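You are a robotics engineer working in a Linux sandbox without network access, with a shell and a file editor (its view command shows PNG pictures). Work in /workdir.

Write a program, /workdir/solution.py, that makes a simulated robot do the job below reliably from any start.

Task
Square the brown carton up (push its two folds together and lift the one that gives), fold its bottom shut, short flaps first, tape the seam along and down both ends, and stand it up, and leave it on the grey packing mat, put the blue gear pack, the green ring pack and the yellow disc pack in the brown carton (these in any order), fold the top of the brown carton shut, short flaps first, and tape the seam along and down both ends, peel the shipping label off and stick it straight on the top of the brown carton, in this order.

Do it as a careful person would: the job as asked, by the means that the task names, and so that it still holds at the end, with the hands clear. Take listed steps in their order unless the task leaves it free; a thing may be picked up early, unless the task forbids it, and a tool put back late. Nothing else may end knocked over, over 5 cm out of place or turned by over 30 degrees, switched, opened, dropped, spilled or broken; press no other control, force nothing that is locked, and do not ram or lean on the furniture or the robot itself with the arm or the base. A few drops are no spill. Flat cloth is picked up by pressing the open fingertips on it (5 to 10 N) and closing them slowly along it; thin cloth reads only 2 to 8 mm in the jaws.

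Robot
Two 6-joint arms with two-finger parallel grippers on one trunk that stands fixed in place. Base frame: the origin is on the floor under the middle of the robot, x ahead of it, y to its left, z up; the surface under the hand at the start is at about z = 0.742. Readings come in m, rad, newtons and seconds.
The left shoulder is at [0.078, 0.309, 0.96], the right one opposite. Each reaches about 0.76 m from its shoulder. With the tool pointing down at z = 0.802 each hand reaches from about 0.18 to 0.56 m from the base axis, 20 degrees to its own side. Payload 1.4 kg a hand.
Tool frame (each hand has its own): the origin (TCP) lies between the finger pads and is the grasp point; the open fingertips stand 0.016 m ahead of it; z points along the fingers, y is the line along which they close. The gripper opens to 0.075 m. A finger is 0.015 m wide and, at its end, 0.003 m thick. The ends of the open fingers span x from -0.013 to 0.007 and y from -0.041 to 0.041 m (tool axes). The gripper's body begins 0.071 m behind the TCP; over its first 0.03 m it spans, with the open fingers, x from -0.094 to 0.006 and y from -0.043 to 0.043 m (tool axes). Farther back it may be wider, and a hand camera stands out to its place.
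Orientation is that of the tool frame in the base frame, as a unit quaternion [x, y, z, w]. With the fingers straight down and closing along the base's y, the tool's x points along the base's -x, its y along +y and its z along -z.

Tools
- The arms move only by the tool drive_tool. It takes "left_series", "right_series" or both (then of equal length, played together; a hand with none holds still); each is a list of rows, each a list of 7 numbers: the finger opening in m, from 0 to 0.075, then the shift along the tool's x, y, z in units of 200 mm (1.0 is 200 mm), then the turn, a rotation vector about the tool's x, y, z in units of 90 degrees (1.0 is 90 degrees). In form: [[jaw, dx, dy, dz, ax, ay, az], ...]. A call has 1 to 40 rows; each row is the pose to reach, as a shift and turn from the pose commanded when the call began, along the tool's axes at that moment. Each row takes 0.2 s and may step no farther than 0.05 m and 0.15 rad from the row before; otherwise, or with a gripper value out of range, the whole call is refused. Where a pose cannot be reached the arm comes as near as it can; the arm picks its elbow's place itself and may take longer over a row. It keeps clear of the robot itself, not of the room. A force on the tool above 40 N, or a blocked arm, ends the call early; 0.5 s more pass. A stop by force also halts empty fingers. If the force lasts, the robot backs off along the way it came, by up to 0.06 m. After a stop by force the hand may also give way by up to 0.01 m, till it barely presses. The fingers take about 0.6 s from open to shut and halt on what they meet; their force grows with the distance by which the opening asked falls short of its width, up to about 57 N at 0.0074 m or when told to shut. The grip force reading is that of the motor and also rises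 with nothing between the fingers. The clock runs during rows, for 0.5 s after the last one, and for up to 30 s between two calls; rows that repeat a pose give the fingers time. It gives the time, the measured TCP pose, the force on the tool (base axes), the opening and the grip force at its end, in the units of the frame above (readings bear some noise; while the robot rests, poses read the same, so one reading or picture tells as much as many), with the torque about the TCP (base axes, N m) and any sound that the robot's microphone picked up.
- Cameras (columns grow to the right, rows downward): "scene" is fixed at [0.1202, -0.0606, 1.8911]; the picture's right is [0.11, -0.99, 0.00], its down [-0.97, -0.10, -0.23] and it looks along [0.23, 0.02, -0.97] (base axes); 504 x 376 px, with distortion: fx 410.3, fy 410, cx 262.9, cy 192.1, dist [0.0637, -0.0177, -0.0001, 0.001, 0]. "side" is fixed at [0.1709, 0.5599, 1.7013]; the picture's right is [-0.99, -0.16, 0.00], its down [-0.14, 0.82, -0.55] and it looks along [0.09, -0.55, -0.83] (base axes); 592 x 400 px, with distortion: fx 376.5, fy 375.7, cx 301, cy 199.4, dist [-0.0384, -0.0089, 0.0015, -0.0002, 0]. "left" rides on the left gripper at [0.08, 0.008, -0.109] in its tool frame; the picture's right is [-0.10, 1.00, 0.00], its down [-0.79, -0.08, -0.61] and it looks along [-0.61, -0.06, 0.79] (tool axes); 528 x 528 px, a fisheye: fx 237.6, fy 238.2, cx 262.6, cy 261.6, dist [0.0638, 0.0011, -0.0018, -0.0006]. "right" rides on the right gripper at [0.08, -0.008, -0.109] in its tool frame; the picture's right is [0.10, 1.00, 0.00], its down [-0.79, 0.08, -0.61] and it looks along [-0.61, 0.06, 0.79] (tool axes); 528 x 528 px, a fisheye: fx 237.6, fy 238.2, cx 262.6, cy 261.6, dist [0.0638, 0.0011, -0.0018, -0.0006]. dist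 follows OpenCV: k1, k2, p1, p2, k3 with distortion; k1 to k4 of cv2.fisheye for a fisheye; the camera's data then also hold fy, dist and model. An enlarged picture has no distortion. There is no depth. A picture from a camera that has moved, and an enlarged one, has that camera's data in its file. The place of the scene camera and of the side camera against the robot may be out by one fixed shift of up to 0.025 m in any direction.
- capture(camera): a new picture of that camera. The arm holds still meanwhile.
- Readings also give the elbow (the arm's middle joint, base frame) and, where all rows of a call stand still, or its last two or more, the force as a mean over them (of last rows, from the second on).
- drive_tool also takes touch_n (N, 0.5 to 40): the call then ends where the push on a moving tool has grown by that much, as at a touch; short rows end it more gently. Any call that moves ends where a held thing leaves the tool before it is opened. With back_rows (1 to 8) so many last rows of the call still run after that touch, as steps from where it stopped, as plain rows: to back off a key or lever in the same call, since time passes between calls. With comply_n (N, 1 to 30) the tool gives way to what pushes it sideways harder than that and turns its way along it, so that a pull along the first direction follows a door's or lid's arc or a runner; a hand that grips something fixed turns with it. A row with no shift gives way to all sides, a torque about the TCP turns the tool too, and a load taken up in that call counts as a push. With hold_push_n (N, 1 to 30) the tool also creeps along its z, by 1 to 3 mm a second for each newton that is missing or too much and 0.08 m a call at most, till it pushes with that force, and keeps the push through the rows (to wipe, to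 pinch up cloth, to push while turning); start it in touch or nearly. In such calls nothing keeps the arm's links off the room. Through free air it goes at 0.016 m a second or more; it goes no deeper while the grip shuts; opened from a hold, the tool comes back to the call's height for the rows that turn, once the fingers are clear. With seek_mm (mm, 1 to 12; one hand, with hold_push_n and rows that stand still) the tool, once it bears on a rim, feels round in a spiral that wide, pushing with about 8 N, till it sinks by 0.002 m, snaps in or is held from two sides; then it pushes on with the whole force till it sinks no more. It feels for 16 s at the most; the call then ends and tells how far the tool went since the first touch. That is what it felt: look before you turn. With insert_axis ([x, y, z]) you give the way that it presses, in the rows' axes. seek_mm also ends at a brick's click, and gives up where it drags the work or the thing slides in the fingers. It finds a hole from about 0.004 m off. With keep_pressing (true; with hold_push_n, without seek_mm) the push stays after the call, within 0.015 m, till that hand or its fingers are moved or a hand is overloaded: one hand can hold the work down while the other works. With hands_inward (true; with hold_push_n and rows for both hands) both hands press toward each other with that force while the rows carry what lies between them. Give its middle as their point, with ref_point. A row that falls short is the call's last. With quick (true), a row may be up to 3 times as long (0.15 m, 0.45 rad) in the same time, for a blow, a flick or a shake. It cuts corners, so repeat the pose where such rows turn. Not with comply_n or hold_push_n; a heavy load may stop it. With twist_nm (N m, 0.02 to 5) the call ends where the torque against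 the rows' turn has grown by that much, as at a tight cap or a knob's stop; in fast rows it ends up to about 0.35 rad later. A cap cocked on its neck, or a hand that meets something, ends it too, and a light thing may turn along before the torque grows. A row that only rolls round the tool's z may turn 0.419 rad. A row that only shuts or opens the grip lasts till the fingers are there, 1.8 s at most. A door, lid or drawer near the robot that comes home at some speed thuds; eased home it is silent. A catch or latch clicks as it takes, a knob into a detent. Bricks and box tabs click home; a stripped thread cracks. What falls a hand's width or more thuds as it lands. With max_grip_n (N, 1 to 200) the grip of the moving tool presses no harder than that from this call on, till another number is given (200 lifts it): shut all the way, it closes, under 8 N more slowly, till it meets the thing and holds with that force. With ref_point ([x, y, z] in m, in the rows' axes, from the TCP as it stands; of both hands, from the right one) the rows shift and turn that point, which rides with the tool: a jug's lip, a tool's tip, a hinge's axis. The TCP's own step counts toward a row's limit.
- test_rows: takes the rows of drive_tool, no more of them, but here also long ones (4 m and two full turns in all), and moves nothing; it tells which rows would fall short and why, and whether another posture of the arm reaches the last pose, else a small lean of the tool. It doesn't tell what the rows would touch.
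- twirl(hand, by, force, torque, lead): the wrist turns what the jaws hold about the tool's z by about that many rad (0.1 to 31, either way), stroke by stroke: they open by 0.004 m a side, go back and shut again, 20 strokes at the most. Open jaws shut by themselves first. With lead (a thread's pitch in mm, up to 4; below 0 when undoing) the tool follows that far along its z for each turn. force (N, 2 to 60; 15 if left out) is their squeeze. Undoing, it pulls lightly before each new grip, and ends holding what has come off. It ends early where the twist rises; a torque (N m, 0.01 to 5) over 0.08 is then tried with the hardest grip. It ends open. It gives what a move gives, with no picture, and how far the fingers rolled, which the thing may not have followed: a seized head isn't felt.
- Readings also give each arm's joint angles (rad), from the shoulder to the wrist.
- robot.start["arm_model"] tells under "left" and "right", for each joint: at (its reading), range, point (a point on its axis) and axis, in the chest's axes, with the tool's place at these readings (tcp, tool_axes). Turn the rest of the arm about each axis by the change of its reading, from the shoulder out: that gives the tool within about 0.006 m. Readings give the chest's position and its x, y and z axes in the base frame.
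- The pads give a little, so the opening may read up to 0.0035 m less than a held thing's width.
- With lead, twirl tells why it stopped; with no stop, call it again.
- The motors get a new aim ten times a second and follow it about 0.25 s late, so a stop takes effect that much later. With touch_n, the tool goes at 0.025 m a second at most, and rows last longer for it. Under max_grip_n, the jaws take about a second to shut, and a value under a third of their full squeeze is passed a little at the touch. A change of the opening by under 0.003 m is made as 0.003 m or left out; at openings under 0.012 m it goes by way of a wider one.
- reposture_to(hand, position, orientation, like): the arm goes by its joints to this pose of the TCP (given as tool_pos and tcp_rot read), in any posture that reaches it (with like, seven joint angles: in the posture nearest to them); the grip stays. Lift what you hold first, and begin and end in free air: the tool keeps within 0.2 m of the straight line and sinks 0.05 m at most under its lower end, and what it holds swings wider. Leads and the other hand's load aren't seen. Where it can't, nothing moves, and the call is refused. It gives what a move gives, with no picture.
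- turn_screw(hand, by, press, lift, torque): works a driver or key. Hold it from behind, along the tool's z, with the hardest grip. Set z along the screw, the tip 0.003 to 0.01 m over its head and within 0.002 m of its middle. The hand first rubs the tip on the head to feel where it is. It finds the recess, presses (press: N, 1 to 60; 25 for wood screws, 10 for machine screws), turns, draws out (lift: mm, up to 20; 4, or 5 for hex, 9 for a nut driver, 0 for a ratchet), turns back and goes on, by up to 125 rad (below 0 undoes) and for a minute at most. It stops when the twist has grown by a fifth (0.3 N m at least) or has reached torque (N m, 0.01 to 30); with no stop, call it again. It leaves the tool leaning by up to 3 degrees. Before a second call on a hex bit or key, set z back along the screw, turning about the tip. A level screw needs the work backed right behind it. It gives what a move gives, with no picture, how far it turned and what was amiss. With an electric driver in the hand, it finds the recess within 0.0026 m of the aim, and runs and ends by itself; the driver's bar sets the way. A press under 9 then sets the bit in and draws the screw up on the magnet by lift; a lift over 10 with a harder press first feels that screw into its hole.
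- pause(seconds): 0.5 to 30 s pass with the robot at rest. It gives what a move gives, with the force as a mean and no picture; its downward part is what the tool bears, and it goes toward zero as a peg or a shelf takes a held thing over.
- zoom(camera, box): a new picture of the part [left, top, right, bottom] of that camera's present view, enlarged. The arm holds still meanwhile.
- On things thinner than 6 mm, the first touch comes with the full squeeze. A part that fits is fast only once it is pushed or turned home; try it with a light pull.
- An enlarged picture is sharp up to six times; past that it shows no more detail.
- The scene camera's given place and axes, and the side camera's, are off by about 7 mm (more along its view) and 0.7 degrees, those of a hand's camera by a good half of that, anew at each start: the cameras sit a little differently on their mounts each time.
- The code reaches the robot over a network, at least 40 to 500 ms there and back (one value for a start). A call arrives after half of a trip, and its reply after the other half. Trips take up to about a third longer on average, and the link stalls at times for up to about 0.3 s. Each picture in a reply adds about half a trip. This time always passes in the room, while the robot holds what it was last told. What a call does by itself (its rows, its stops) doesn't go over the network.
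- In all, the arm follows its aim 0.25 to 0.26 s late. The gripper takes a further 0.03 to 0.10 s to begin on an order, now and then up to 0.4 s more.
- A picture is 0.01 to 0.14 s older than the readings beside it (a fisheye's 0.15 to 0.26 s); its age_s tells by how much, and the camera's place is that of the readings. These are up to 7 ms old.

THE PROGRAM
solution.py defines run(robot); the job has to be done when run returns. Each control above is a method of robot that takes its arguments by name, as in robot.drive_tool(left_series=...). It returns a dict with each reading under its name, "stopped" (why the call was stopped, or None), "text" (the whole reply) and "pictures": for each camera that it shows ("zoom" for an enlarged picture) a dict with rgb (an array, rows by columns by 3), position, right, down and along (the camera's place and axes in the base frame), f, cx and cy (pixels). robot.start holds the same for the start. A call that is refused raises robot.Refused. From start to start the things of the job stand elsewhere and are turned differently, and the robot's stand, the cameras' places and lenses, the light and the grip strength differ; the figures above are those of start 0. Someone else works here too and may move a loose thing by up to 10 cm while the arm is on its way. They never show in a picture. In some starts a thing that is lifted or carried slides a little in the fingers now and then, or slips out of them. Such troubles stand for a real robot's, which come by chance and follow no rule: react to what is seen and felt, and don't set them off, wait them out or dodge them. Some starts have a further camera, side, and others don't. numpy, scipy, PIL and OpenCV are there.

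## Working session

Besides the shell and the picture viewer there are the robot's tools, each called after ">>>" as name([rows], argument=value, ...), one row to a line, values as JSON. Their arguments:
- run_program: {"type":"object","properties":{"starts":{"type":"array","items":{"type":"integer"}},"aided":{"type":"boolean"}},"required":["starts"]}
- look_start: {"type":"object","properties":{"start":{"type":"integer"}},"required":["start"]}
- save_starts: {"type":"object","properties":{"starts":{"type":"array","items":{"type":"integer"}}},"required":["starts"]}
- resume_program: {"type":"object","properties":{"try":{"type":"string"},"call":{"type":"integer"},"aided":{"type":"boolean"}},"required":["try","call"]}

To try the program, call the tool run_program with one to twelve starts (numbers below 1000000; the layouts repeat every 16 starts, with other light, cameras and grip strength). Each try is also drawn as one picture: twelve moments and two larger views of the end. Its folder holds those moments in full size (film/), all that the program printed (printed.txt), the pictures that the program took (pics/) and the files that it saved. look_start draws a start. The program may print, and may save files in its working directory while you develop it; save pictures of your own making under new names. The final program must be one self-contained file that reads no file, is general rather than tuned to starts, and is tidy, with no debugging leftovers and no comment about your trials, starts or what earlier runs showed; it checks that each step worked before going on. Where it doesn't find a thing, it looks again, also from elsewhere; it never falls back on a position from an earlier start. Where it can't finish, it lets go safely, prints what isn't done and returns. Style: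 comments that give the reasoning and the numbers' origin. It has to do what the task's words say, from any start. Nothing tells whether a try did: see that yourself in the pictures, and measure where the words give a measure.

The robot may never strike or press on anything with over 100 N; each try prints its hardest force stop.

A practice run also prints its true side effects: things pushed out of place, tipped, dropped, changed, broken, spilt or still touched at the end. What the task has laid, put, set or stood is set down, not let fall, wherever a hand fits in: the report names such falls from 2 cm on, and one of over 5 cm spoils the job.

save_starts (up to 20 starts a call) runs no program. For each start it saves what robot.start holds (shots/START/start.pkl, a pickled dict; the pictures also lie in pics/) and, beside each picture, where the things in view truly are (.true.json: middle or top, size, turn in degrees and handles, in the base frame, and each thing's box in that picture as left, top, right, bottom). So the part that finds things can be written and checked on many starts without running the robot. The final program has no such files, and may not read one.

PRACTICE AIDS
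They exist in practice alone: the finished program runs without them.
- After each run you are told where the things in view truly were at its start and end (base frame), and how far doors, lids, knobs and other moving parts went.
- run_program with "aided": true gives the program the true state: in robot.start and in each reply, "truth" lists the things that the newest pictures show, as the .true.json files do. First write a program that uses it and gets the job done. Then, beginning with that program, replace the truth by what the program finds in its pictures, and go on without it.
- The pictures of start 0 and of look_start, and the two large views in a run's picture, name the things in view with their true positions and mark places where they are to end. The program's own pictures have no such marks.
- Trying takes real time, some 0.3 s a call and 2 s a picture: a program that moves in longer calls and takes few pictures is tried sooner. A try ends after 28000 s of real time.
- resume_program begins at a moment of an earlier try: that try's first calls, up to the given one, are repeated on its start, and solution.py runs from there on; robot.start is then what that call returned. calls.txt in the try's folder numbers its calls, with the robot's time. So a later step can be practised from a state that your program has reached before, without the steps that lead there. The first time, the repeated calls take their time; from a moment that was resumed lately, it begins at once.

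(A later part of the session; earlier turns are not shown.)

>>> resume_program(try="067_start22", call=88, aided=true)

```text
start 22: the program crashed; ended at 262 s after 27 calls; force stops 0; side effects: pk carton left bottom is still touched; pk carton right bottom is still touched; pk carton front bottom is still touched; picture: runs/075_start22/film.png
truly, at the start (base frame, m): grey packing mat top [0.385, -0.25, 0.742], turned -90.0 degrees; blue gear pack middle [0.365, 0.194, 0.754], turned -23.0 degrees; brown carton inside top [0.38, -0.178, 0.82], turned -172.0 degrees; green ring pack middle [0.233, 0.035, 0.755], turned -68.0 degrees; yellow disc pack middle [0.452, 0.069, 0.754], turned 3.0 degrees; shipping label middle [0.55, 0.064, 0.815], turned -101.0 degrees; brown carton left wall middle [0.42, -0.217, 0.75], turned to 2.0 degrees (shut 90.0, open 0.0); brown carton left bottom flap middle [0.409, -0.133, 0.75], turned to 0.0 degrees (shut 90.0, open 0.0); brown carton left top flap middle [0.432, -0.302, 0.75], turned to 0.0 degrees (shut 90.0, open 0.0); brown carton front bottom flap middle [0.374, -0.134, 0.744], turned to 0.0 degrees (shut 90.0, open 0.0); brown carton front top flap middle [0.397, -0.31, 0.744], turned to 0.0 degrees (shut 90.0, open 0.0); brown carton back wall middle [0.237, -0.242, 0.753], turned to 178.0 degrees (shut 90.0, open 0.0); brown carton back bottom flap middle [0.225, -0.154, 0.753], turned to 0.0 degrees (shut 90.0, open 0.0); brown carton back top flap middle [0.249, -0.33, 0.753], turned to 0.0 degrees (shut 90.0, open 0.0); brown carton right bottom flap middle [0.191, -0.163, 0.746], turned to -0.0 degrees (shut 90.0, open 0.0); leaflet middle [0.707, -0.406, 0.873], turned -94.0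 degrees
truly, at the end (base frame, m): brown carton middle [0.351, -0.229, 0.868], turned -73.0 degrees; grey packing mat top [0.385, -0.25, 0.742], turned -90.0 degrees; blue gear pack middle [0.365, 0.194, 0.754], turned -23.0 degrees; brown carton inside top [0.424, -0.206, 0.913], turned -73.0 degrees; green ring pack middle [0.233, 0.035, 0.755], turned -68.0 degrees; yellow disc pack middle [0.452, 0.069, 0.754], turned 3.0 degrees; shipping label middle [0.55, 0.064, 0.815], turned -101.0 degrees; brown carton right bottom flap middle [0.458, -0.316, 0.877], turned to 171.2 degrees (shut 90.0, open 0.0); brown carton right wall middle [0.459, -0.322, 0.868], turned to 83.1 degrees (shut 90.0, open 0.0); brown carton left bottom flap middle [0.398, -0.135, 0.942], turned to 44.8 degrees (shut 90.0, open 0.0); brown carton front bottom flap middle [0.348, -0.23, 0.957], turned to -3.5 degrees (shut 90.0, open 0.0); brown carton right top flap middle [0.459, -0.322, 0.784], turned to 0.1 degrees (shut 90.0, open 0.0); brown carton back wall middle [0.502, -0.201, 0.868], turned to 96.9 degrees (shut 90.0, open 0.0); brown carton left wall middle [0.393, -0.108, 0.868], turned to 83.1 degrees (shut 90.0, open 0.0); brown carton back bottom flap middle [0.503, -0.2, 0.957], turned to -1.6 degrees (shut 90.0, open 0.0); brown carton back top flap middle [0.501, -0.201, 0.78], turned to 1.3 degrees (shut 90.0, open 0.0)
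truly, parts that move: brown carton left wall turns from 90 (shut) to 0 (open) degrees: 2 at the start, 2 to 87.4 on the way, 83.1 at the end; brown carton left bottom flap turns from 90 (shut) to 0 (open) degrees: 0 at the start, 0 to 86.8 on the way, 44.8 at the end; brown carton left top flap turns from 90 (shut) to 0 (open) degrees: 0 at the start, 0 to 1.2 on the way, 1.2 at the end; brown carton front bottom flap turns from 90 (shut) to 0 (open) degrees: 0 at the start, -3.5 to 0.1 on the way, -3.5 at the end; brown carton front top flap turns from 90 (shut) to 0 (open) degrees: 0 at the start, -1.6 to 2.2 on the way, 0.5 at the end; brown carton back wall turns from 90 (shut) to 0 (open) degrees: 178 at the start, 92.6 to 178 on the way, 96.9 at the end; brown carton back bottom flap turns from 90 (shut) to 0 (open) degrees: 0 at the start, -1.6 to 1.1 on the way, -1.6 at the end; brown carton back top flap turns from 90 (shut) to 0 (open) degrees: 0 at the start, 0 to 6.2 on the way, 1.3 at the end
   plan r fold the left flap 0.91 [-14 12 104 26]
   plan l back the carton 0.53 [-6 80 8 77 92] 1:arm26
   watch 99 r[19 33 44][-4 -4 9] l[1 -0 -2][-1 6 -2] bbf=1 fbf=-2 lbf=87 rbf=-1 btf=6 ftf=-2 ltf=1 rtf=0 bw=93 lw=87 rw=85
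  saw 107 carton 0.72 [419 -210 868] yaw -73.6 [86 -3 -0 -0 90 2 -1 -0 1] moved [7 -45 -1]
      err [-1.0 0.2 -0.2] 0.5 bbf=1 fbf=-2 lbf=44 rbf=-1 btf=0 ftf=2 ltf=1 rtf=0 bw=93 lw=87 rw=87
== left at call 107, t 232, real 63
   plan r fold the right flap 0.88 [1 -12 81 28] 9:T5#31=9
   plan l steady the carton 0.77 [-91 44 63] 1:arm33
   >> 115 ['stopped in row 31 (left hand): the arm was blocked; the commanded pose is now the measured one']
Traceback (most recent call last):
  File "solution.py", line 1645, in run
    fold_flap(rig,carton,f,True); see_carton(rig,carton,near=[10 if n==f else 3 for n in FORM[1:]]); mark(rig,f)
    ~~~~~~~~~^^^^^^^^^^^^^^^^^^^
  File "solution.py", line 1552, in fold_flap
    fold.run(rig, answer)
    ~~~~~~~~^^^^^^^^^^^^^
  File "solution.py", line 1481, in run
    move(self.way[1:], self.pushes * np.r_[0.7, np.ones(8)][:, None], step=0.007, least=2, rest=2)
    ~~~~^^^^^^^^^^^^^^^^^^^^^^^^^^^^^^^^^^^^^^^^^^^^^^^^^^^^^^^^^^^^^^^^^^^^^^^^^^^^^^^^^^^^^^^^^^
  File "solution.py", line 1476, in move
    rig.move(ways, forces, **options)
    ~~~~~~~~^^^^^^^^^^^^^^^^^^^^^^^^^
  File "solution.py", line 496, in move
    self.send(commands, rest, options)
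    ~~~~~~~~~^^^^^^^^^^^^^^^^^^^^^^^^^
  File "solution.py", line 521, in send
    raise Mishap(f"a move was cut short ({reply['stopped'] or 'out of reach'})")
<run_path>.Mishap: a move was cut short (stopped in row 31 (left hand): the arm was blocked; the commanded pose is now the measured one)
```

```bash
cd /workdir; ls; ls prog exp | head -100; wc -l prog/*.py; cat mk2.sh
```

```text
__pycache__
cal
dry.py
exp
lastm.sh
lib.py
lib2.py
mk.sh
mk2.sh
mont.py
pics
prog
rect.py
runs
short.sh
shots
solution.py
src
start0
tmp
exp:
e1.py
e10.py
e11.py
e12.py
e13.py
e14.py
e15.py
e16.py
e17.py
e18.py
e19.py
e2.py
e20.py
e21.py
e22.py
e23.py
e24.py
e25.py
e26.py
e27.py
e28.py
e29.py
e3.py
e30.py
e31.py
e32.py
e33.py
e34.py
e35.py
e36.py
e37.py
e38.py
e39.py
e4.py
e40.py
e41.py
e42.py
e5.py
e6.py
e7.py
e8.py
e9.py
f1.py
f2.py
f3.py
f4.py
f5.py
f6.py
f7.py
f8.py

prog:
p0_geometry.py
p1_arm.py
p2_drive.py
p3_vision.py
p4_things.py
p5_carton.py
p6_flaps.py
pz_dev.py
  140 prog/p0_geometry.py
  279 prog/p1_arm.py
  199 prog/p2_drive.py
  365 prog/p3_vision.py
  274 prog/p4_things.py
  162 prog/p5_carton.py
  136 prog/p6_flaps.py
   84 prog/pz_dev.py
 1639 total
#!/bin/bash
# mk2.sh [exp file]: builds solution.py from prog/ (with the dev part and the experiment if one is given)
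cd /workdir
if [ -z "$1" ]; then cat prog/p[0-9]_*.py | grep -v '#dev$' > solution.py; else cat prog/p[0-9]_*.py prog/pz_dev.py "$@" > solution.py; fi
python3 -m py_compile solution.py; date
```

```bash
cd /workdir; cat prog/p0_geometry.py prog/p1_arm.py
```

```text
"""Squares, tapes, fills, shuts and labels a carton with two soft arms.

The arms' readings are off by some degrees, so the outline of the packing mat serves as a calibration target:
each hand picture refines a model of where that hand truly is. All places below are in the base frame as
that model sees it, in metres; angles are in degrees unless they are joint angles. Each step of the job looks,
acts, looks again and is repeated if the carton is not as it should be.
"""
import copy
import itertools
import math

import cv2
import numpy as np
from scipy import ndimage
from scipy.spatial.transform import Rotation


class Mishap(Exception):
    """A step went wrong in a way that a new look and another attempt may mend."""


def first_of(attempt, options):
    """What the attempt gives for the first of the options with which it doesn't fail."""
    for option in options[:-1]:
        try:
            return attempt(option)
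        except Mishap:
            continue
    return attempt(options[-1])


# ---------------------------------------------------------------------------------------------------------
# Geometry. Poses are 4 x 4 matrices; most helpers also take stacks of them.
# ---------------------------------------------------------------------------------------------------------
X, Y, Z = np.eye(3)


def vec(*values):
    return np.array(values, float)


def norm(v):
    return np.linalg.norm(v, axis=-1)


def unit(v):
    return v / (norm(v)[..., None] + 1e-12)


def sind(angle):
    return np.sin(np.radians(angle))


def cosd(angle):
    return np.cos(np.radians(angle))


def wrap(angle, period=360):
    return (angle + period / 2) % period - period / 2


def heading(v):
    return np.degrees(np.arctan2(v[..., 1], v[..., 0]))


def spin(axis, radians):
    """Turn about a unit axis (Rodrigues' formula), for one angle or an array of them."""
    k = np.array([[0, -axis[2], axis[1]], [axis[2], 0, -axis[0]], [-axis[1], axis[0], 0]])
    a = np.asarray(radians, float)[..., None, None]
    return np.eye(3) + np.sin(a) * k + (1 - np.cos(a)) * (k @ k)


def turn(axis, degrees):
    return spin(axis, np.radians(degrees))


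def from_rotvec(v):
    v = np.asarray(v, float)
    return Rotation.from_rotvec(v.reshape(-1, 3)).as_matrix().reshape(v.shape + (3,))


def to_rotvec(R):
    return Rotation.from_matrix(R.reshape(-1, 3, 3)).as_rotvec().reshape(R.shape[:-1])


def pose(p, R=np.eye(3)):
    p = np.asarray(p, float)
    T = np.zeros(np.broadcast_shapes(p.shape[:-1], R.shape[:-2]) + (4, 4))
    T[..., :3, :3], T[..., :3, 3], T[..., 3, 3] = R, p, 1
    return T


def place(T):
    return T[..., :3, 3]


def axes(T):
    return T[..., :3, :3]


def inverse(T):
    R = np.swapaxes(axes(T), -1, -2)
    return pose(-(R @ place(T)[..., None])[..., 0], R)


def carry(T, points):
    """Points given in the frame T, in the outer frame. A stack of frames gives a stack of results."""
    points = np.asarray(points, float)
    if points.ndim == 1:
        return axes(T) @ points + place(T)
    return points @ np.swapaxes(axes(T), -1, -2) + place(T)[..., None, :]


def shifted(T, by):
    return pose(place(T) + by, axes(T))


def nudged(T, twist):
    """T shifted by twist[:3] and turned about its own origin by the rotation vector twist[3:]."""
    return pose(place(T) + twist[..., :3], from_rotvec(twist[..., 3:]) @ axes(T))


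def twist_between(A, B):
    return np.concatenate([place(B) - place(A), to_rotvec(axes(B) @ np.swapaxes(axes(A), -1, -2))], -1)


def blend(A, B, share):
    return nudged(A, twist_between(A, B) * share)


def flat_pose(x, y, yaw, z):
    return pose(np.stack(np.broadcast_arrays(x, y, z), -1), turn(Z, yaw))


def slope(function, x, step=1e-5):
    """Derivative of a function of a vector, with the vector's index last."""
    here = function(x)
    return np.stack([(function(x + step * d) - here) / step for d in np.eye(len(x))], -1)


# ---------------------------------------------------------------------------------------------------------
# The arms: kinematics, shape and softness
# ---------------------------------------------------------------------------------------------------------
MIRROR = {"left": -1, "right": 1}
# Link sizes and joint ranges are those of robot.start["arm_model"], without its idle third joint.
ARM_BASE = {"left": vec(0.06, 0.3, 0.96), "right": vec(0.06, -0.3, 0.96)}
UPPER_ARM, FOREARM, WRIST_DROP = vec(0, 0, 0.264), vec(0.245, 0, 0.06), 0.074
SHOULDER_OUT, WRIST_TO_TCP = 0.02, vec(0.044, 0, 0.1663)
JOINT_LOW = vec(-2.583, -1.536, 0.035, -1.536, 0.035, -2.059)
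JOINT_HIGH = vec(3.019, 2.059, 3.054, 1.536, 3.107, 2.059)
DOWN = np.diag([-1.0, 1.0, -1.0])
OPEN = 0.075
TIP = vec(0, 0, 0.016)

# Identified from the lag of the joint readings behind their commands: stiffness (N m/rad), the dead band
# that friction leaves (rad), and how that band widens with the joint's load (rad/N m).
STIFFNESS = vec(80, 80, 80, 10, 10, 10)
DEAD_BAND = vec(0.0068, 0.009, 0.003, 0.020, 0.0185, 0.015)
DEAD_BAND_PER_LOAD = vec(0, 0.002, 0.0033, 0.004, 0, 0)
DROOP = vec(0, 0.0003, 0.0008, 0, 0, 0)
# Identified from hand pictures of the mat: play (rad) and give (rad/N m) between motor and link.
PLAY = np.radians([0.17, 0.09, 0.04, 0.07, 0.16, 0.15])
GIVE = np.radians([0.05, 0.05, 0.03, 0.45, 0.65, 0.7])
# What differs from one day to the next, and by about how much: six joint offsets, the shift and turn of the
# arm's base, and the shift and turn of the camera on its mount.
ERROR_MEAN = np.r_[np.zeros(9), 0, np.radians(-0.9), 0, np.zeros(6)]
ERROR_SD = np.r_[np.radians([0.5, 0.6, 0.6, 3, 2.5, 2.5]), 0.025, 0.025, 0.008, np.radians([0.25, 0.5, 1.5]),
                 np.full(3, 0.0045), np.radians([0.5] * 3)]


def attitude(azimuth, tilt, roll=0):
    """Tool axes: from straight down the fingers tilt toward the azimuth. At roll 0 the camera is below."""
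    return turn(Z, azimuth) @ turn(Y, -np.asarray(tilt)) @ turn(Z, roll) @ DOWN


def holding(p, R, point=TIP):
    """The tool pose with axes R that brings the tool's point to p."""
    return pose(p - (R @ np.asarray(point)[..., None])[..., 0], R)


def chain(name, q):
    """Tool pose, and each joint's axis and a point on it."""
    s, q = MIRROR[name], np.asarray(q)
    yaw = spin(Z, s * q[..., 0])
    forearm = yaw @ spin(Y, q[..., 1] + q[..., 2] - math.pi / 2)
    wrist = forearm @ spin(Y, q[..., 3] - math.pi / 2)
    R = wrist @ spin(X, -s * (q[..., 4] - math.pi / 2)) @ spin(Z, -s * q[..., 5]) @ DOWN
    shoulder = ARM_BASE[name] + yaw[..., 0] * SHOULDER_OUT
    elbow = shoulder + yaw @ spin(Y, q[..., 1]) @ UPPER_ARM
    upper_wrist = elbow + forearm @ FOREARM
    lower_wrist = upper_wrist - wrist[..., 2] * WRIST_DROP
    across = yaw[..., 1]
    joint_axes = np.stack([s * yaw[..., 2], across, across, across, -s * wrist[..., 0], s * R[..., 2]], -2)
    pivots = np.stack([0 * shoulder + ARM_BASE[name], shoulder, elbow, upper_wrist, lower_wrist, lower_wrist], -2)
    return pose(lower_wrist + R @ WRIST_TO_TCP, R), joint_axes, pivots


def solve(name, T):
    """Elbow-up joint angles for a tool pose, and how far the arm is from being stretched out (about rad)."""
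    s = MIRROR[name]
    w = place(T) - axes(T) @ WRIST_TO_TCP - ARM_BASE[name]
    yaw = np.arctan2(w[..., 1], w[..., 0])
    M = spin(Z, -yaw) @ axes(T) @ DOWN
    pitch = np.arctan2(M[..., 0, 2], M[..., 2, 2])
    out = norm(w[..., :2]) - SHOULDER_OUT + WRIST_DROP * np.sin(pitch)
    up = w[..., 2] + WRIST_DROP * np.cos(pitch)
    a, b, c = norm(UPPER_ARM), norm(FOREARM), np.hypot(out, up)
    bend = np.arccos(np.clip((c * c - a * a - b * b) / (2 * a * b), -1, 1))
    shoulder = np.arctan2(out, up) - np.arctan2(b * np.sin(bend), a + b * np.cos(bend))
    elbow = bend + math.atan2(FOREARM[2], FOREARM[0])
    q = [s * yaw, shoulder, elbow, wrap(pitch - shoulder - elbow + math.pi, 2 * math.pi),
         math.pi / 2 + s * np.arcsin(np.clip(M[..., 1, 2], -1, 1)), -s * np.arctan2(M[..., 1, 0], M[..., 1, 1])]
    return np.stack(q, -1), (a + b - c) * 10


def beads(start, end, count, radius):
    """A row of spheres (x, y, z, radius)."""
    return np.c_[np.linspace(start, end, count), np.full(count, radius)]


def camera_place(name):
    return vec(0.08, -MIRROR[name] * 0.008, -0.109)


def hand_spheres(name, gap):
    """The hand in its tool frame, measured in pictures: two tapering fingers, their carriages, the rail, the
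    motor and the camera on its stalk."""
    finger = np.vstack([beads((0.005, 0.002, 0.006), (0.007, 0.002, -0.05), 5, 0.002),
                        beads((-0.015, 0.002, 0.004), (-0.09, 0.002, -0.05), 6, 0.002),
                        beads((0.004, 0.006, 0.003), (0.006, 0.033, -0.05), 5, 0.002),
                        beads((-0.015, 0.006, 0.003), (-0.06, 0.033, -0.05), 5, 0.002),
                        beads((0.004, 0.002, 0.014), (-0.006, 0.002, 0.014), 2, 0.002),
                        beads((0, 0.026, -0.062), (-0.092, 0.026, -0.062), 5, 0.012)]) + vec(0, gap / 2, 0, 0)
    rail = [beads((-0.002, y, -0.08), (-0.086, y, -0.08), 4, 0.012) for y in (-0.033, 0, 0.033)]
    return np.vstack([finger, finger * vec(1, -1, 1, 1), *rail,
                      beads((-0.044, 0, -0.115), (-0.044, 0, -0.175), 3, 0.033),
                      beads((0, 0, -0.12), (0.06, 0, -0.115), 4, 0.009), np.r_[camera_place(name), 0.018]])


HAND_SPHERES = len(hand_spheres("left", 0))


def leading(R, direction):
    """The corner of the shut fingertips that lies foremost in a direction, in the tool's frame."""
    corners = np.array([(x, y, TIP[2]) for x in (-0.008, 0.005) for y in (-0.003, 0.003)])
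    return corners[np.argmax((np.asarray(direction)[..., None, :] @ R @ corners.T)[..., 0, :], -1)]


def rise_of(R, points):
    """How far points of the tool lie above the lowest corner of its shut fingertips."""
    return (R @ (points - leading(R, -Z))[..., None])[..., 2, 0]


def carry_spheres(T, spheres):
    centres = carry(T, spheres[:, :3])
    return np.concatenate([centres, np.broadcast_to(spheres[:, 3:], centres.shape[:-1] + (1,))], -1)


class Arm:
    """One arm: what it reads, what it was told, and the model that links both to where the hand truly is."""

    def __init__(self, name):
        self.name = name
        self.error, self.error_cov = ERROR_MEAN, np.diag(ERROR_SD ** 2)
        self.reading = self.q = self.gap = self.force = None
        self.command = None                     # the pose that the robot was last told, as it reads poses
        self.aim = None                         # the true pose that was meant by it
        self.in_step = False                    # False after a stop, when the command is only roughly known
        self.jaw = OPEN
        self.tints = []                         # the colour cast of its camera, picture by picture
        self.lean = np.zeros(6)                 # -1..1: on which side of its dead band each joint trails
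        self.push, self.point = np.zeros(3), TIP    # the force that the tool is to exert, and where
        self.release()

    def take_load(self, mass, centre, spheres):
        self.mass, self.mass_centre, self.load_spheres = mass, centre, spheres

    def release(self):
        self.take_load(0, TIP, np.zeros((0, 4)))

    def base(self, error=None):
        error = self.error if error is None else error
        return nudged(pose(ARM_BASE[self.name]), error[6:12]) @ pose(-ARM_BASE[self.name])

    def set_error(self, error):
        """With a new model, the standing command means another pose."""
        meant = self.joints(self.aim)[0] - self.error[:6]
        self.error, self.aim = error, self.pose_at(meant, error)

    def torques(self, q, push):
        """Joint torques from the arm's own weight (link masses estimated), and from the load and the push."""
        T, joint_axes, pivots = chain(self.name, q)

        def of(point, force, joints=6):
            return (np.cross(point - pivots, force) * joint_axes).sum(1) * (np.arange(6) < joints)

        links = [((pivots[j] + pivots[j + 1]) / 2, mass, j + 1) for j, mass in ((1, 1.2), (2, 0.9), (3, 0.45))]
        links += [(pivots[4], 0.35, 5), (carry(T, (-0.035, 0, -0.1)), 0.75, 6)]
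        own = sum(of(centre, -9.81 * mass * Z, joints) for centre, mass, joints in links)
        return own, of(carry(T, self.mass_centre), -9.81 * self.mass * Z) + of(carry(T, self.point), -push)

    def link_angles(self):
        """The links' angles by the readings, but for the joint offsets."""
        return self.q - PLAY * self.lean + GIVE * sum(self.torques(self.q, self.push))

    def pose_at(self, link_angles, error):
        return self.base(error) @ chain(self.name, link_angles + error[:6])[0]

    @property
    def pose(self):
        return self.pose_at(self.link_angles(), self.error)

    def where(self):
        return carry(self.pose, self.point)

    def joints(self, T):
        """True joint angles for true tool poses, and the room (rad) that is left to the nearest limit."""
        q, slack = solve(self.name, inverse(self.base()) @ T)
        read = q - self.error[:6]
        return q, np.minimum(np.minimum(read - JOINT_LOW, JOINT_HIGH - read).min(-1), slack)

    def tool(self, q):
        return self.base() @ chain(self.name, q)[0]

    def spheres(self, q, gap=None):
        """The arm, the hand and its load as spheres, for true joint angles."""
        T, joint_axes, pivots = chain(self.name, q)
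        shoulder, elbow, upper, lower = (pivots[..., j, :] for j in (1, 2, 3, 4))
        out = -MIRROR[self.name] * joint_axes[..., 4, :]
        along = unit(upper - elbow)
        raised = elbow + 0.058 * unit(np.cross(along, joint_axes[..., 1, :])) + 0.014 * along
        rows = [(lower + out * 0.04, lower + out * 0.075, 2, 0.034), (upper, upper + out * 0.06, 2, 0.036),
                (raised, upper, 6, 0.036), ((shoulder + elbow) / 2, elbow, 3, 0.045)]
        links = np.stack([np.concatenate([a + (b - a) * u, 0 * a[..., :1] + radius], -1)
                          for a, b, count, radius in rows for u in np.linspace(0, 1, count)], -2)
        hand = np.vstack([hand_spheres(self.name, self.jaw if gap is None else gap), self.load_spheres])
        spheres = np.concatenate([carry_spheres(T, hand), links], -2)
        spheres[..., :3] = spheres[..., :3] @ axes(self.base()).T + place(self.base())
        return spheres

    def body(self):
        return self.spheres(self.joints(self.aim)[0])

    def command_for(self, q, push, before):
        """The command that brings the links to q with the tool exerting `push`: it leads the joints by their
        dead band, on the side toward which they go, and by their load over their stiffness."""
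        self.lean = np.clip(self.lean + (q - before) / 0.002, -1, 1)
        own, load = self.torques(q, push)
        motor = q - self.error[:6] + PLAY * self.lean - GIVE * (own + load)
        band = DEAD_BAND + DEAD_BAND_PER_LOAD * np.abs(own + load)
        told = np.clip(motor + band * self.lean - DROOP * own - load / STIFFNESS, JOINT_LOW + 0.01, JOINT_HIGH - 0.01)
        told[2] = max(told[2], 0.3)     # short of the stretched arm, which the robot calls out of reach
        return chain(self.name, told)[0]


# ---------------------------------------------------------------------------------------------------------
# Keeping clear. Obstacles are boxes (pose, half sizes), by name.
# ---------------------------------------------------------------------------------------------------------
def box_gaps(spheres, box):
    frame, half = box
    outside = np.abs((spheres[..., :3] - place(frame)) @ axes(frame)) - half
    return norm(np.maximum(outside, 0)) + np.minimum(outside.max(-1), 0) - spheres[..., 3]


def sphere_gap(spheres, others):
    """Least gap between each set of spheres of a stack and one other set."""
    a, b = spheres[..., :3], others[:, :3]
    squares = (a * a).sum(-1)[..., None] + (b * b).sum(-1) - 2 * a @ b.T
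    return (np.sqrt(np.maximum(squares, 0)) - spheres[..., 3:] - others[:, 3]).min((-1, -2))


def gaps(spheres, boxes, other_arm):
    """Least gap to each box and, last, to the other arm."""
    return np.stack([box_gaps(spheres, box).min(-1) for box in boxes] + [sphere_gap(spheres, other_arm)], -1)


def plan_path(arm, goal, boxes, other_arm, margin):
    """A joint path to `goal` by two trees that grow toward each other (RRT-connect), then cut short. It
    keeps the margin from everything that its two ends keep it from."""
    start = arm.joints(arm.aim)[0]
    rng = np.random.default_rng(0)
    weight = vec(0.5, 0.45, 0.35, 0.25, 0.2, 0.12)      # about how far the hand moves per rad of each joint
    at_ends = gaps(arm.spheres(np.array([start, goal])), boxes, other_arm)

    def free(a, b):
        q = np.linspace(a, b, int(norm((b - a) * weight) / 0.012) + 2)
        # Near an end that lies closer to something, the margin shrinks to what that end has.
        eased = [gap - 0.003 + 0.15 * norm((q - end) * weight)[:, None] for gap, end in zip(at_ends, (start, goal))]
        return (gaps(arm.spheres(q), boxes, other_arm) >= np.minimum(margin, np.minimum(*eased))).all()

    def branch(tree, node):
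        return branch(tree, node[1]) + [node[0]] if node else []

    if free(start, goal):
        return [start, goal]
    low = np.maximum(np.minimum(start, goal) - 0.7, JOINT_LOW + arm.error[:6] + vec(0, 0, 0.4, 0.1, 0.1, 0.1))
    high = np.minimum(np.maximum(start, goal) + 0.7, JOINT_HIGH + arm.error[:6] - 0.1)
    trees = [[(start, None)], [(goal, None)]]
    for count in range(3000):
        tree, facing = trees[count % 2], trees[1 - count % 2]
        target = rng.uniform(low, high)
        near = min(tree, key=lambda node: norm((node[0] - target) * weight))
        new = near[0] + (target - near[0]) * min(1, rng.uniform(0.03, 0.25) / norm((target - near[0]) * weight))
        if free(near[0], new):
            tree.append((new, near))
            meet = min(facing, key=lambda node: norm((node[0] - new) * weight))
            if free(new, meet[0]):
                path = (branch(tree, tree[-1]) + branch(facing, meet)[::-1])[::1 - 2 * (count % 2)]
                break
    else:
        raise Mishap(f"the {arm.name} hand finds no free way")
    for _ in range(25):
        i, j = np.sort(rng.integers(0, len(path) - 1, 2))
        a, b = (path[k] + (path[k + 1] - path[k]) * rng.random() for k in (i, j))
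        if i < j and free(a, b):
            path = path[:i + 1] + [a, b] + path[j + 1:]
    return path
```

```bash
cd /workdir; cat prog/p2_drive.py
```

```text
# ---------------------------------------------------------------------------------------------------------
# Driving the arms
# ---------------------------------------------------------------------------------------------------------
FAR_AWAY = np.array([[9.0, 0, 0, 0]])       # stands for the other arm where that will have made room
SOFTNESS = 110                              # N/m; a little less than the least stiffness measured at the tool


def only(good, ways):
    """Puts the ways that aren't good out of reach, so that no plan takes them."""
    return shifted(ways, ~good[:, None, None] * Z * 9)


class Rig:
    """Both arms and the room round them."""

    def __init__(self, robot):
        self.robot = robot
        self.left, self.right = self.arms = Arm("left"), Arm("right")
        self.heard, self.mat, self.rng = [], None, np.random.default_rng(0)
        self.things = []                        # those that rest on the table and have been found
        # The robot's own crossbar and mast, measured in pictures; the rest is added as it is seen.
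        self.boxes = {"crossbar": (pose((0.025, 0, 0.828)), vec(0.14, 0.43, 0.034)),
                      "mast": (pose((-0.06, 0, 1.2)), vec(0.045, 0.045, 0.4)),
                      "table": (pose((0.7, 0, MAT_Z - 0.1)), vec(0.6, 1.2, 0.1))}
        self.read(robot.start)
        self.lose_step(self.arms)

    def other(self, arm):
        return self.right if arm is self.left else self.left

    def read(self, reply):
        for arm in self.arms:
            if arm.name + "_tool_pos" in reply:
                arm.reading = pose(reply[arm.name + "_tool_pos"],
                                   Rotation.from_quat(reply[arm.name + "_tcp_rot"]).as_matrix())
                arm.q = solve(arm.name, arm.reading)[0]     # finer than the rounded joint readings
                arm.gap, arm.force = reply[arm.name + "_finger_gap"], vec(*reply[arm.name + "_ft_force"])
        self.heard += [line for line in reply.get("text", "").splitlines() if line.startswith("heard")]
        return reply

    def lose_step(self, arms):
        """After a stop the robot commands about the pose where the hand stands."""
        for arm in arms:
            arm.push, arm.lean, arm.in_step = np.zeros(3), np.zeros(6), False
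            arm.command, arm.aim = arm.reading, arm.pose

    def regain_step(self, arm):
        """Rows are relative to the last command; naming a pose outright makes that known exactly again."""
        T = arm.reading
        try:
            self.read(self.robot.reposture_to(hand=arm.name, position=place(T).tolist(),
                                              orientation=Rotation.from_matrix(axes(T)).as_quat().tolist()))
        except self.robot.Refused:
            return
        arm.command, arm.aim, arm.in_step = T, arm.pose, True

    def move(self, ways, pushes=None, step=0.03, rest=0, least=1, **options):
        """Leads each arm of `ways` through its true poses, with equally many for both. `pushes` are the forces
        that the tools exert there (or, given once, at the end). A row covers `step` at most, each stretch has
        `least` rows or more, and `rest` more rows stand still at the end."""
        ways = {arm: list(np.reshape(way, (-1, 4, 4))) for arm, way in ways.items()}
        count = max(map(len, ways.values()))
        forces, commands = {}, {arm: [] for arm in ways}
        for arm in ways:
            push = np.asarray((pushes or {}).get(arm, arm.push), float)
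            forces[arm] = push if push.ndim == 2 else np.linspace(arm.push, push, count + 1)[1:]
        for i in range(count):
            twists = [twist_between(arm.aim, way[i]) for arm, way in ways.items()]
            rows = max(least, *(math.ceil(max(norm(t[:3]) / step, norm(t[3:]) / 0.12) - 1e-6) for t in twists))
            for arm, way in ways.items():
                before = arm.joints(arm.aim)[0]
                for share in np.arange(1, rows + 1) / rows:
                    q = arm.joints(blend(arm.aim, way[i], share))[0]
                    commands[arm].append(arm.command_for(q, arm.push + (forces[arm][i] - arm.push) * share, before))
                    before = q
                arm.aim, arm.push = way[i], forces[arm][i]
        self.send(commands, rest, options)

    def send(self, commands, rest, options):
        """Cuts the commands into rows that the robot takes (0.05 m, 0.15 rad, 40 a call) and plays them."""
        rows = {arm: [arm.command] for arm in commands}
        for poses in zip(*commands.values()):
            twists = [twist_between(rows[arm][-1], T) for arm, T in zip(commands, poses)]
            count = max(1, *(math.ceil(max(norm(t[:3]) / 0.048, norm(t[3:]) / 0.145)) for t in twists))
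            for arm, twist in zip(commands, twists):
                rows[arm] += [nudged(rows[arm][-1], twist * k / count) for k in range(1, count + 1)]
        rows = {arm: poses[1:] + poses[-1:] * rest for arm, poses in rows.items()}
        for first in range(0, max(map(len, rows.values())), 40):
            series = {}
            for arm, poses in rows.items():
                steps = inverse(arm.command) @ np.array(poses[first:first + 40])
                series[arm.name + "_series"] = np.c_[np.full(len(steps), arm.jaw), place(steps) / 0.2,
                                                     to_rotvec(axes(steps)) / (math.pi / 2)].tolist()
                arm.command = poses[first:first + 40][-1]
            try:
                reply = self.read(self.robot.drive_tool(**series, **options))
            except self.robot.Refused as refusal:
                self.lose_step(rows)
                raise Mishap(f"a move was refused ({refusal})")
            if reply["stopped"] or "out of reach" in reply["text"]:
                self.lose_step(rows if "out of reach" in reply["text"] else self.arms)
                raise Mishap(f"a move was cut short ({reply['stopped'] or 'out of reach'})")

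    def shift(self, arm, by, push=None, **options):
        self.move({arm: shifted(arm.aim, by)}, None if push is None else {arm: push}, **options)

    def set_jaw(self, arm, opening, **options):
        arm.jaw = opening
        self.move({arm: arm.aim}, rest=3, **options)

    def obstacles(self, but=()):
        """The boxes to keep clear of, without those of the things and fixtures named in `but`."""
        return ([box for name, box in self.boxes.items() if name not in but]
                + [box for thing in self.things if thing.name not in but for box in thing.boxes()])

    def freedom(self, arm, tools, gap=None, touched=(), but=(), beside=None, tip=0.02):
        """How well the arm can take each of a stack of tool poses: 1 is amply, under 0 not at all. Ample are
        0.2 rad from a joint's limit, 0.04 m from the other arm (which may be given as the spheres `beside`), and
        0.02 m from the room, less toward the fingertips. Their last `tip` may touch the table and `touched`."""
        q, room = arm.joints(tools)
        free, able = room / 0.2, room > 0
        spheres = arm.spheres(q[able], gap)
        behind = ((carry(tools[able], TIP)[:, None] - spheres[..., :3]) * tools[able][:, None, :3, 2]).sum(-1)
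        behind[:, HAND_SPHERES:] = 1
        ample = np.clip(0.2 * behind, 0.005, 0.02)
        shares = [box_gaps(spheres, box) / ample for box in self.obstacles([*but, "table"])]
        shares += [np.where(behind < tip, 1, box_gaps(spheres, box) / ample)
                   for box in [*touched, self.boxes["table"]]]
        apart = sphere_gap(spheres, self.other(arm).body() if beside is None else beside)
        free[able] = np.min([free[able], np.min(shares, (0, 2)), (apart - 0.01) / 0.03], 0)
        return np.minimum(free, 1)

    def plan(self, arm, what, make, ranges, checks, **scene):
        """Searches for a good way to do something. `make` turns columns of values from the `ranges` (least, best,
        most; without a best one, all are as good) into a stack of ways, each a few tool poses, and further stacks.
        `checks` names the poses to check, with those arguments of `freedom` in which they differ from `scene`.
        Gives the best way and what belongs to it."""
        low, best, high = np.transpose([r if len(r) == 3 else (r[0], np.mean(r), r[1]) for r in ranges])
        wished = np.array([len(r) == 3 for r in ranges])
        shares = self.rng.uniform(-1, 1, (600, len(best))) * np.linspace(0, 1, 600)[:, None] ** (0.4 * wished)

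        def merit():
            return np.where(free > 0, np.sqrt(np.abs(free)), 2 * free) - (shares ** 2 * wished).sum(1) / 8

        for spread in (0.3, 0.25, 0.2, 0.15, 0.1, 0.1, 0.05):
            values = best + shares * np.where(shares < 0, best - low, high - best)
            made = make(*values.T)
            ways = made[0][:, list(checks)]
            q, room = arm.joints(ways)
            steps = twist_between(ways[:, :-1], ways[:, 1:])
            jumps = np.abs(np.diff(q, axis=1)).max(-1) - 6 * norm(steps[..., :3]) - 1.5 * norm(steps[..., 3:])
            free = np.minimum(np.minimum(room.min(1), 0.5 - jumps.max(1, initial=0)) / 0.2, 1)
            # Reach is quick to check and bounds the merit, so only promising ways are checked against the room.
            checked = np.zeros(len(ways), bool)
            while checked.sum() < 240 and not checked[np.argsort(-merit())[:8]].all():
                some = np.argsort(np.where(checked, np.inf, -merit()))[:40]
                checked[some] = True
                for k, special in enumerate(checks.values()):
                    free[some] = np.minimum(free[some], self.freedom(arm, ways[some, k], **{**scene, **special}))
            top = np.argsort(np.where(checked, -merit(), np.inf))[:8]
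            if free[top[0]] > (0.9 if spread > 0.2 else 0.5) and merit()[top[0]] > 0.75 - (0.3 - spread) * 4:
                break
            more = shares[self.rng.choice(top, 200)] + self.rng.normal(0, spread, (200, len(best)))
            shares = np.vstack([shares[top], np.clip(more, -1, 1)])
        explain(self, arm, what, ways[top[0]], free[top[0]], values[top[0]], checks, scene)  #dev
        if free[top[0]] < 0.1:
            raise Mishap(f"the {arm.name} hand has no room to {what}")
        return [column[top[0]] for column in made]

    def park(self, arm, jaw=None):
        """Out to its own side, clear of the other arm's work."""
        s = MIRROR[arm.name]
        self.travel(arm, pose((0.27, -s * 0.47, 1.03), attitude(-s * 30, 15)), jaw)

    def travel(self, arm, goal, jaw=None, but=(), margin=0.02):
        """Takes the hand to a pose by a free way. `but` names what it need not keep clear of."""
        if not arm.in_step:
            self.regain_step(arm)
        q, room = arm.joints(goal)
        if room < 0:
            raise Mishap(f"the {arm.name} hand can't reach a pose")
        jaw = arm.jaw if jaw is None else jaw
        arm.jaw = max(arm.jaw, jaw)     # planned with the wider of the two openings
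        path = plan_path(arm, q, self.obstacles(but), self.other(arm).body(), margin)
        arm.jaw, way = jaw, []
        for a, b in zip(path, path[1:]):
            way += list(arm.tool(np.linspace(a, b, int(np.abs(b - a).max() / 0.1) + 2)[1:]))
        self.move({arm: way}, {arm: np.zeros(3)}, step=0.04, rest=1)

    def settle(self, arm, T, tolerance=0.001, **options):
        """Goes to a pose in free air and works off what the joints' friction leaves over."""
        self.move({arm: T}, rest=1, **options)
        for _ in range(3):
            miss = carry(T, arm.point) - arm.where()
            if np.abs(miss).max() < tolerance:
                break
            self.shift(arm, 0.7 * miss, rest=1)
```

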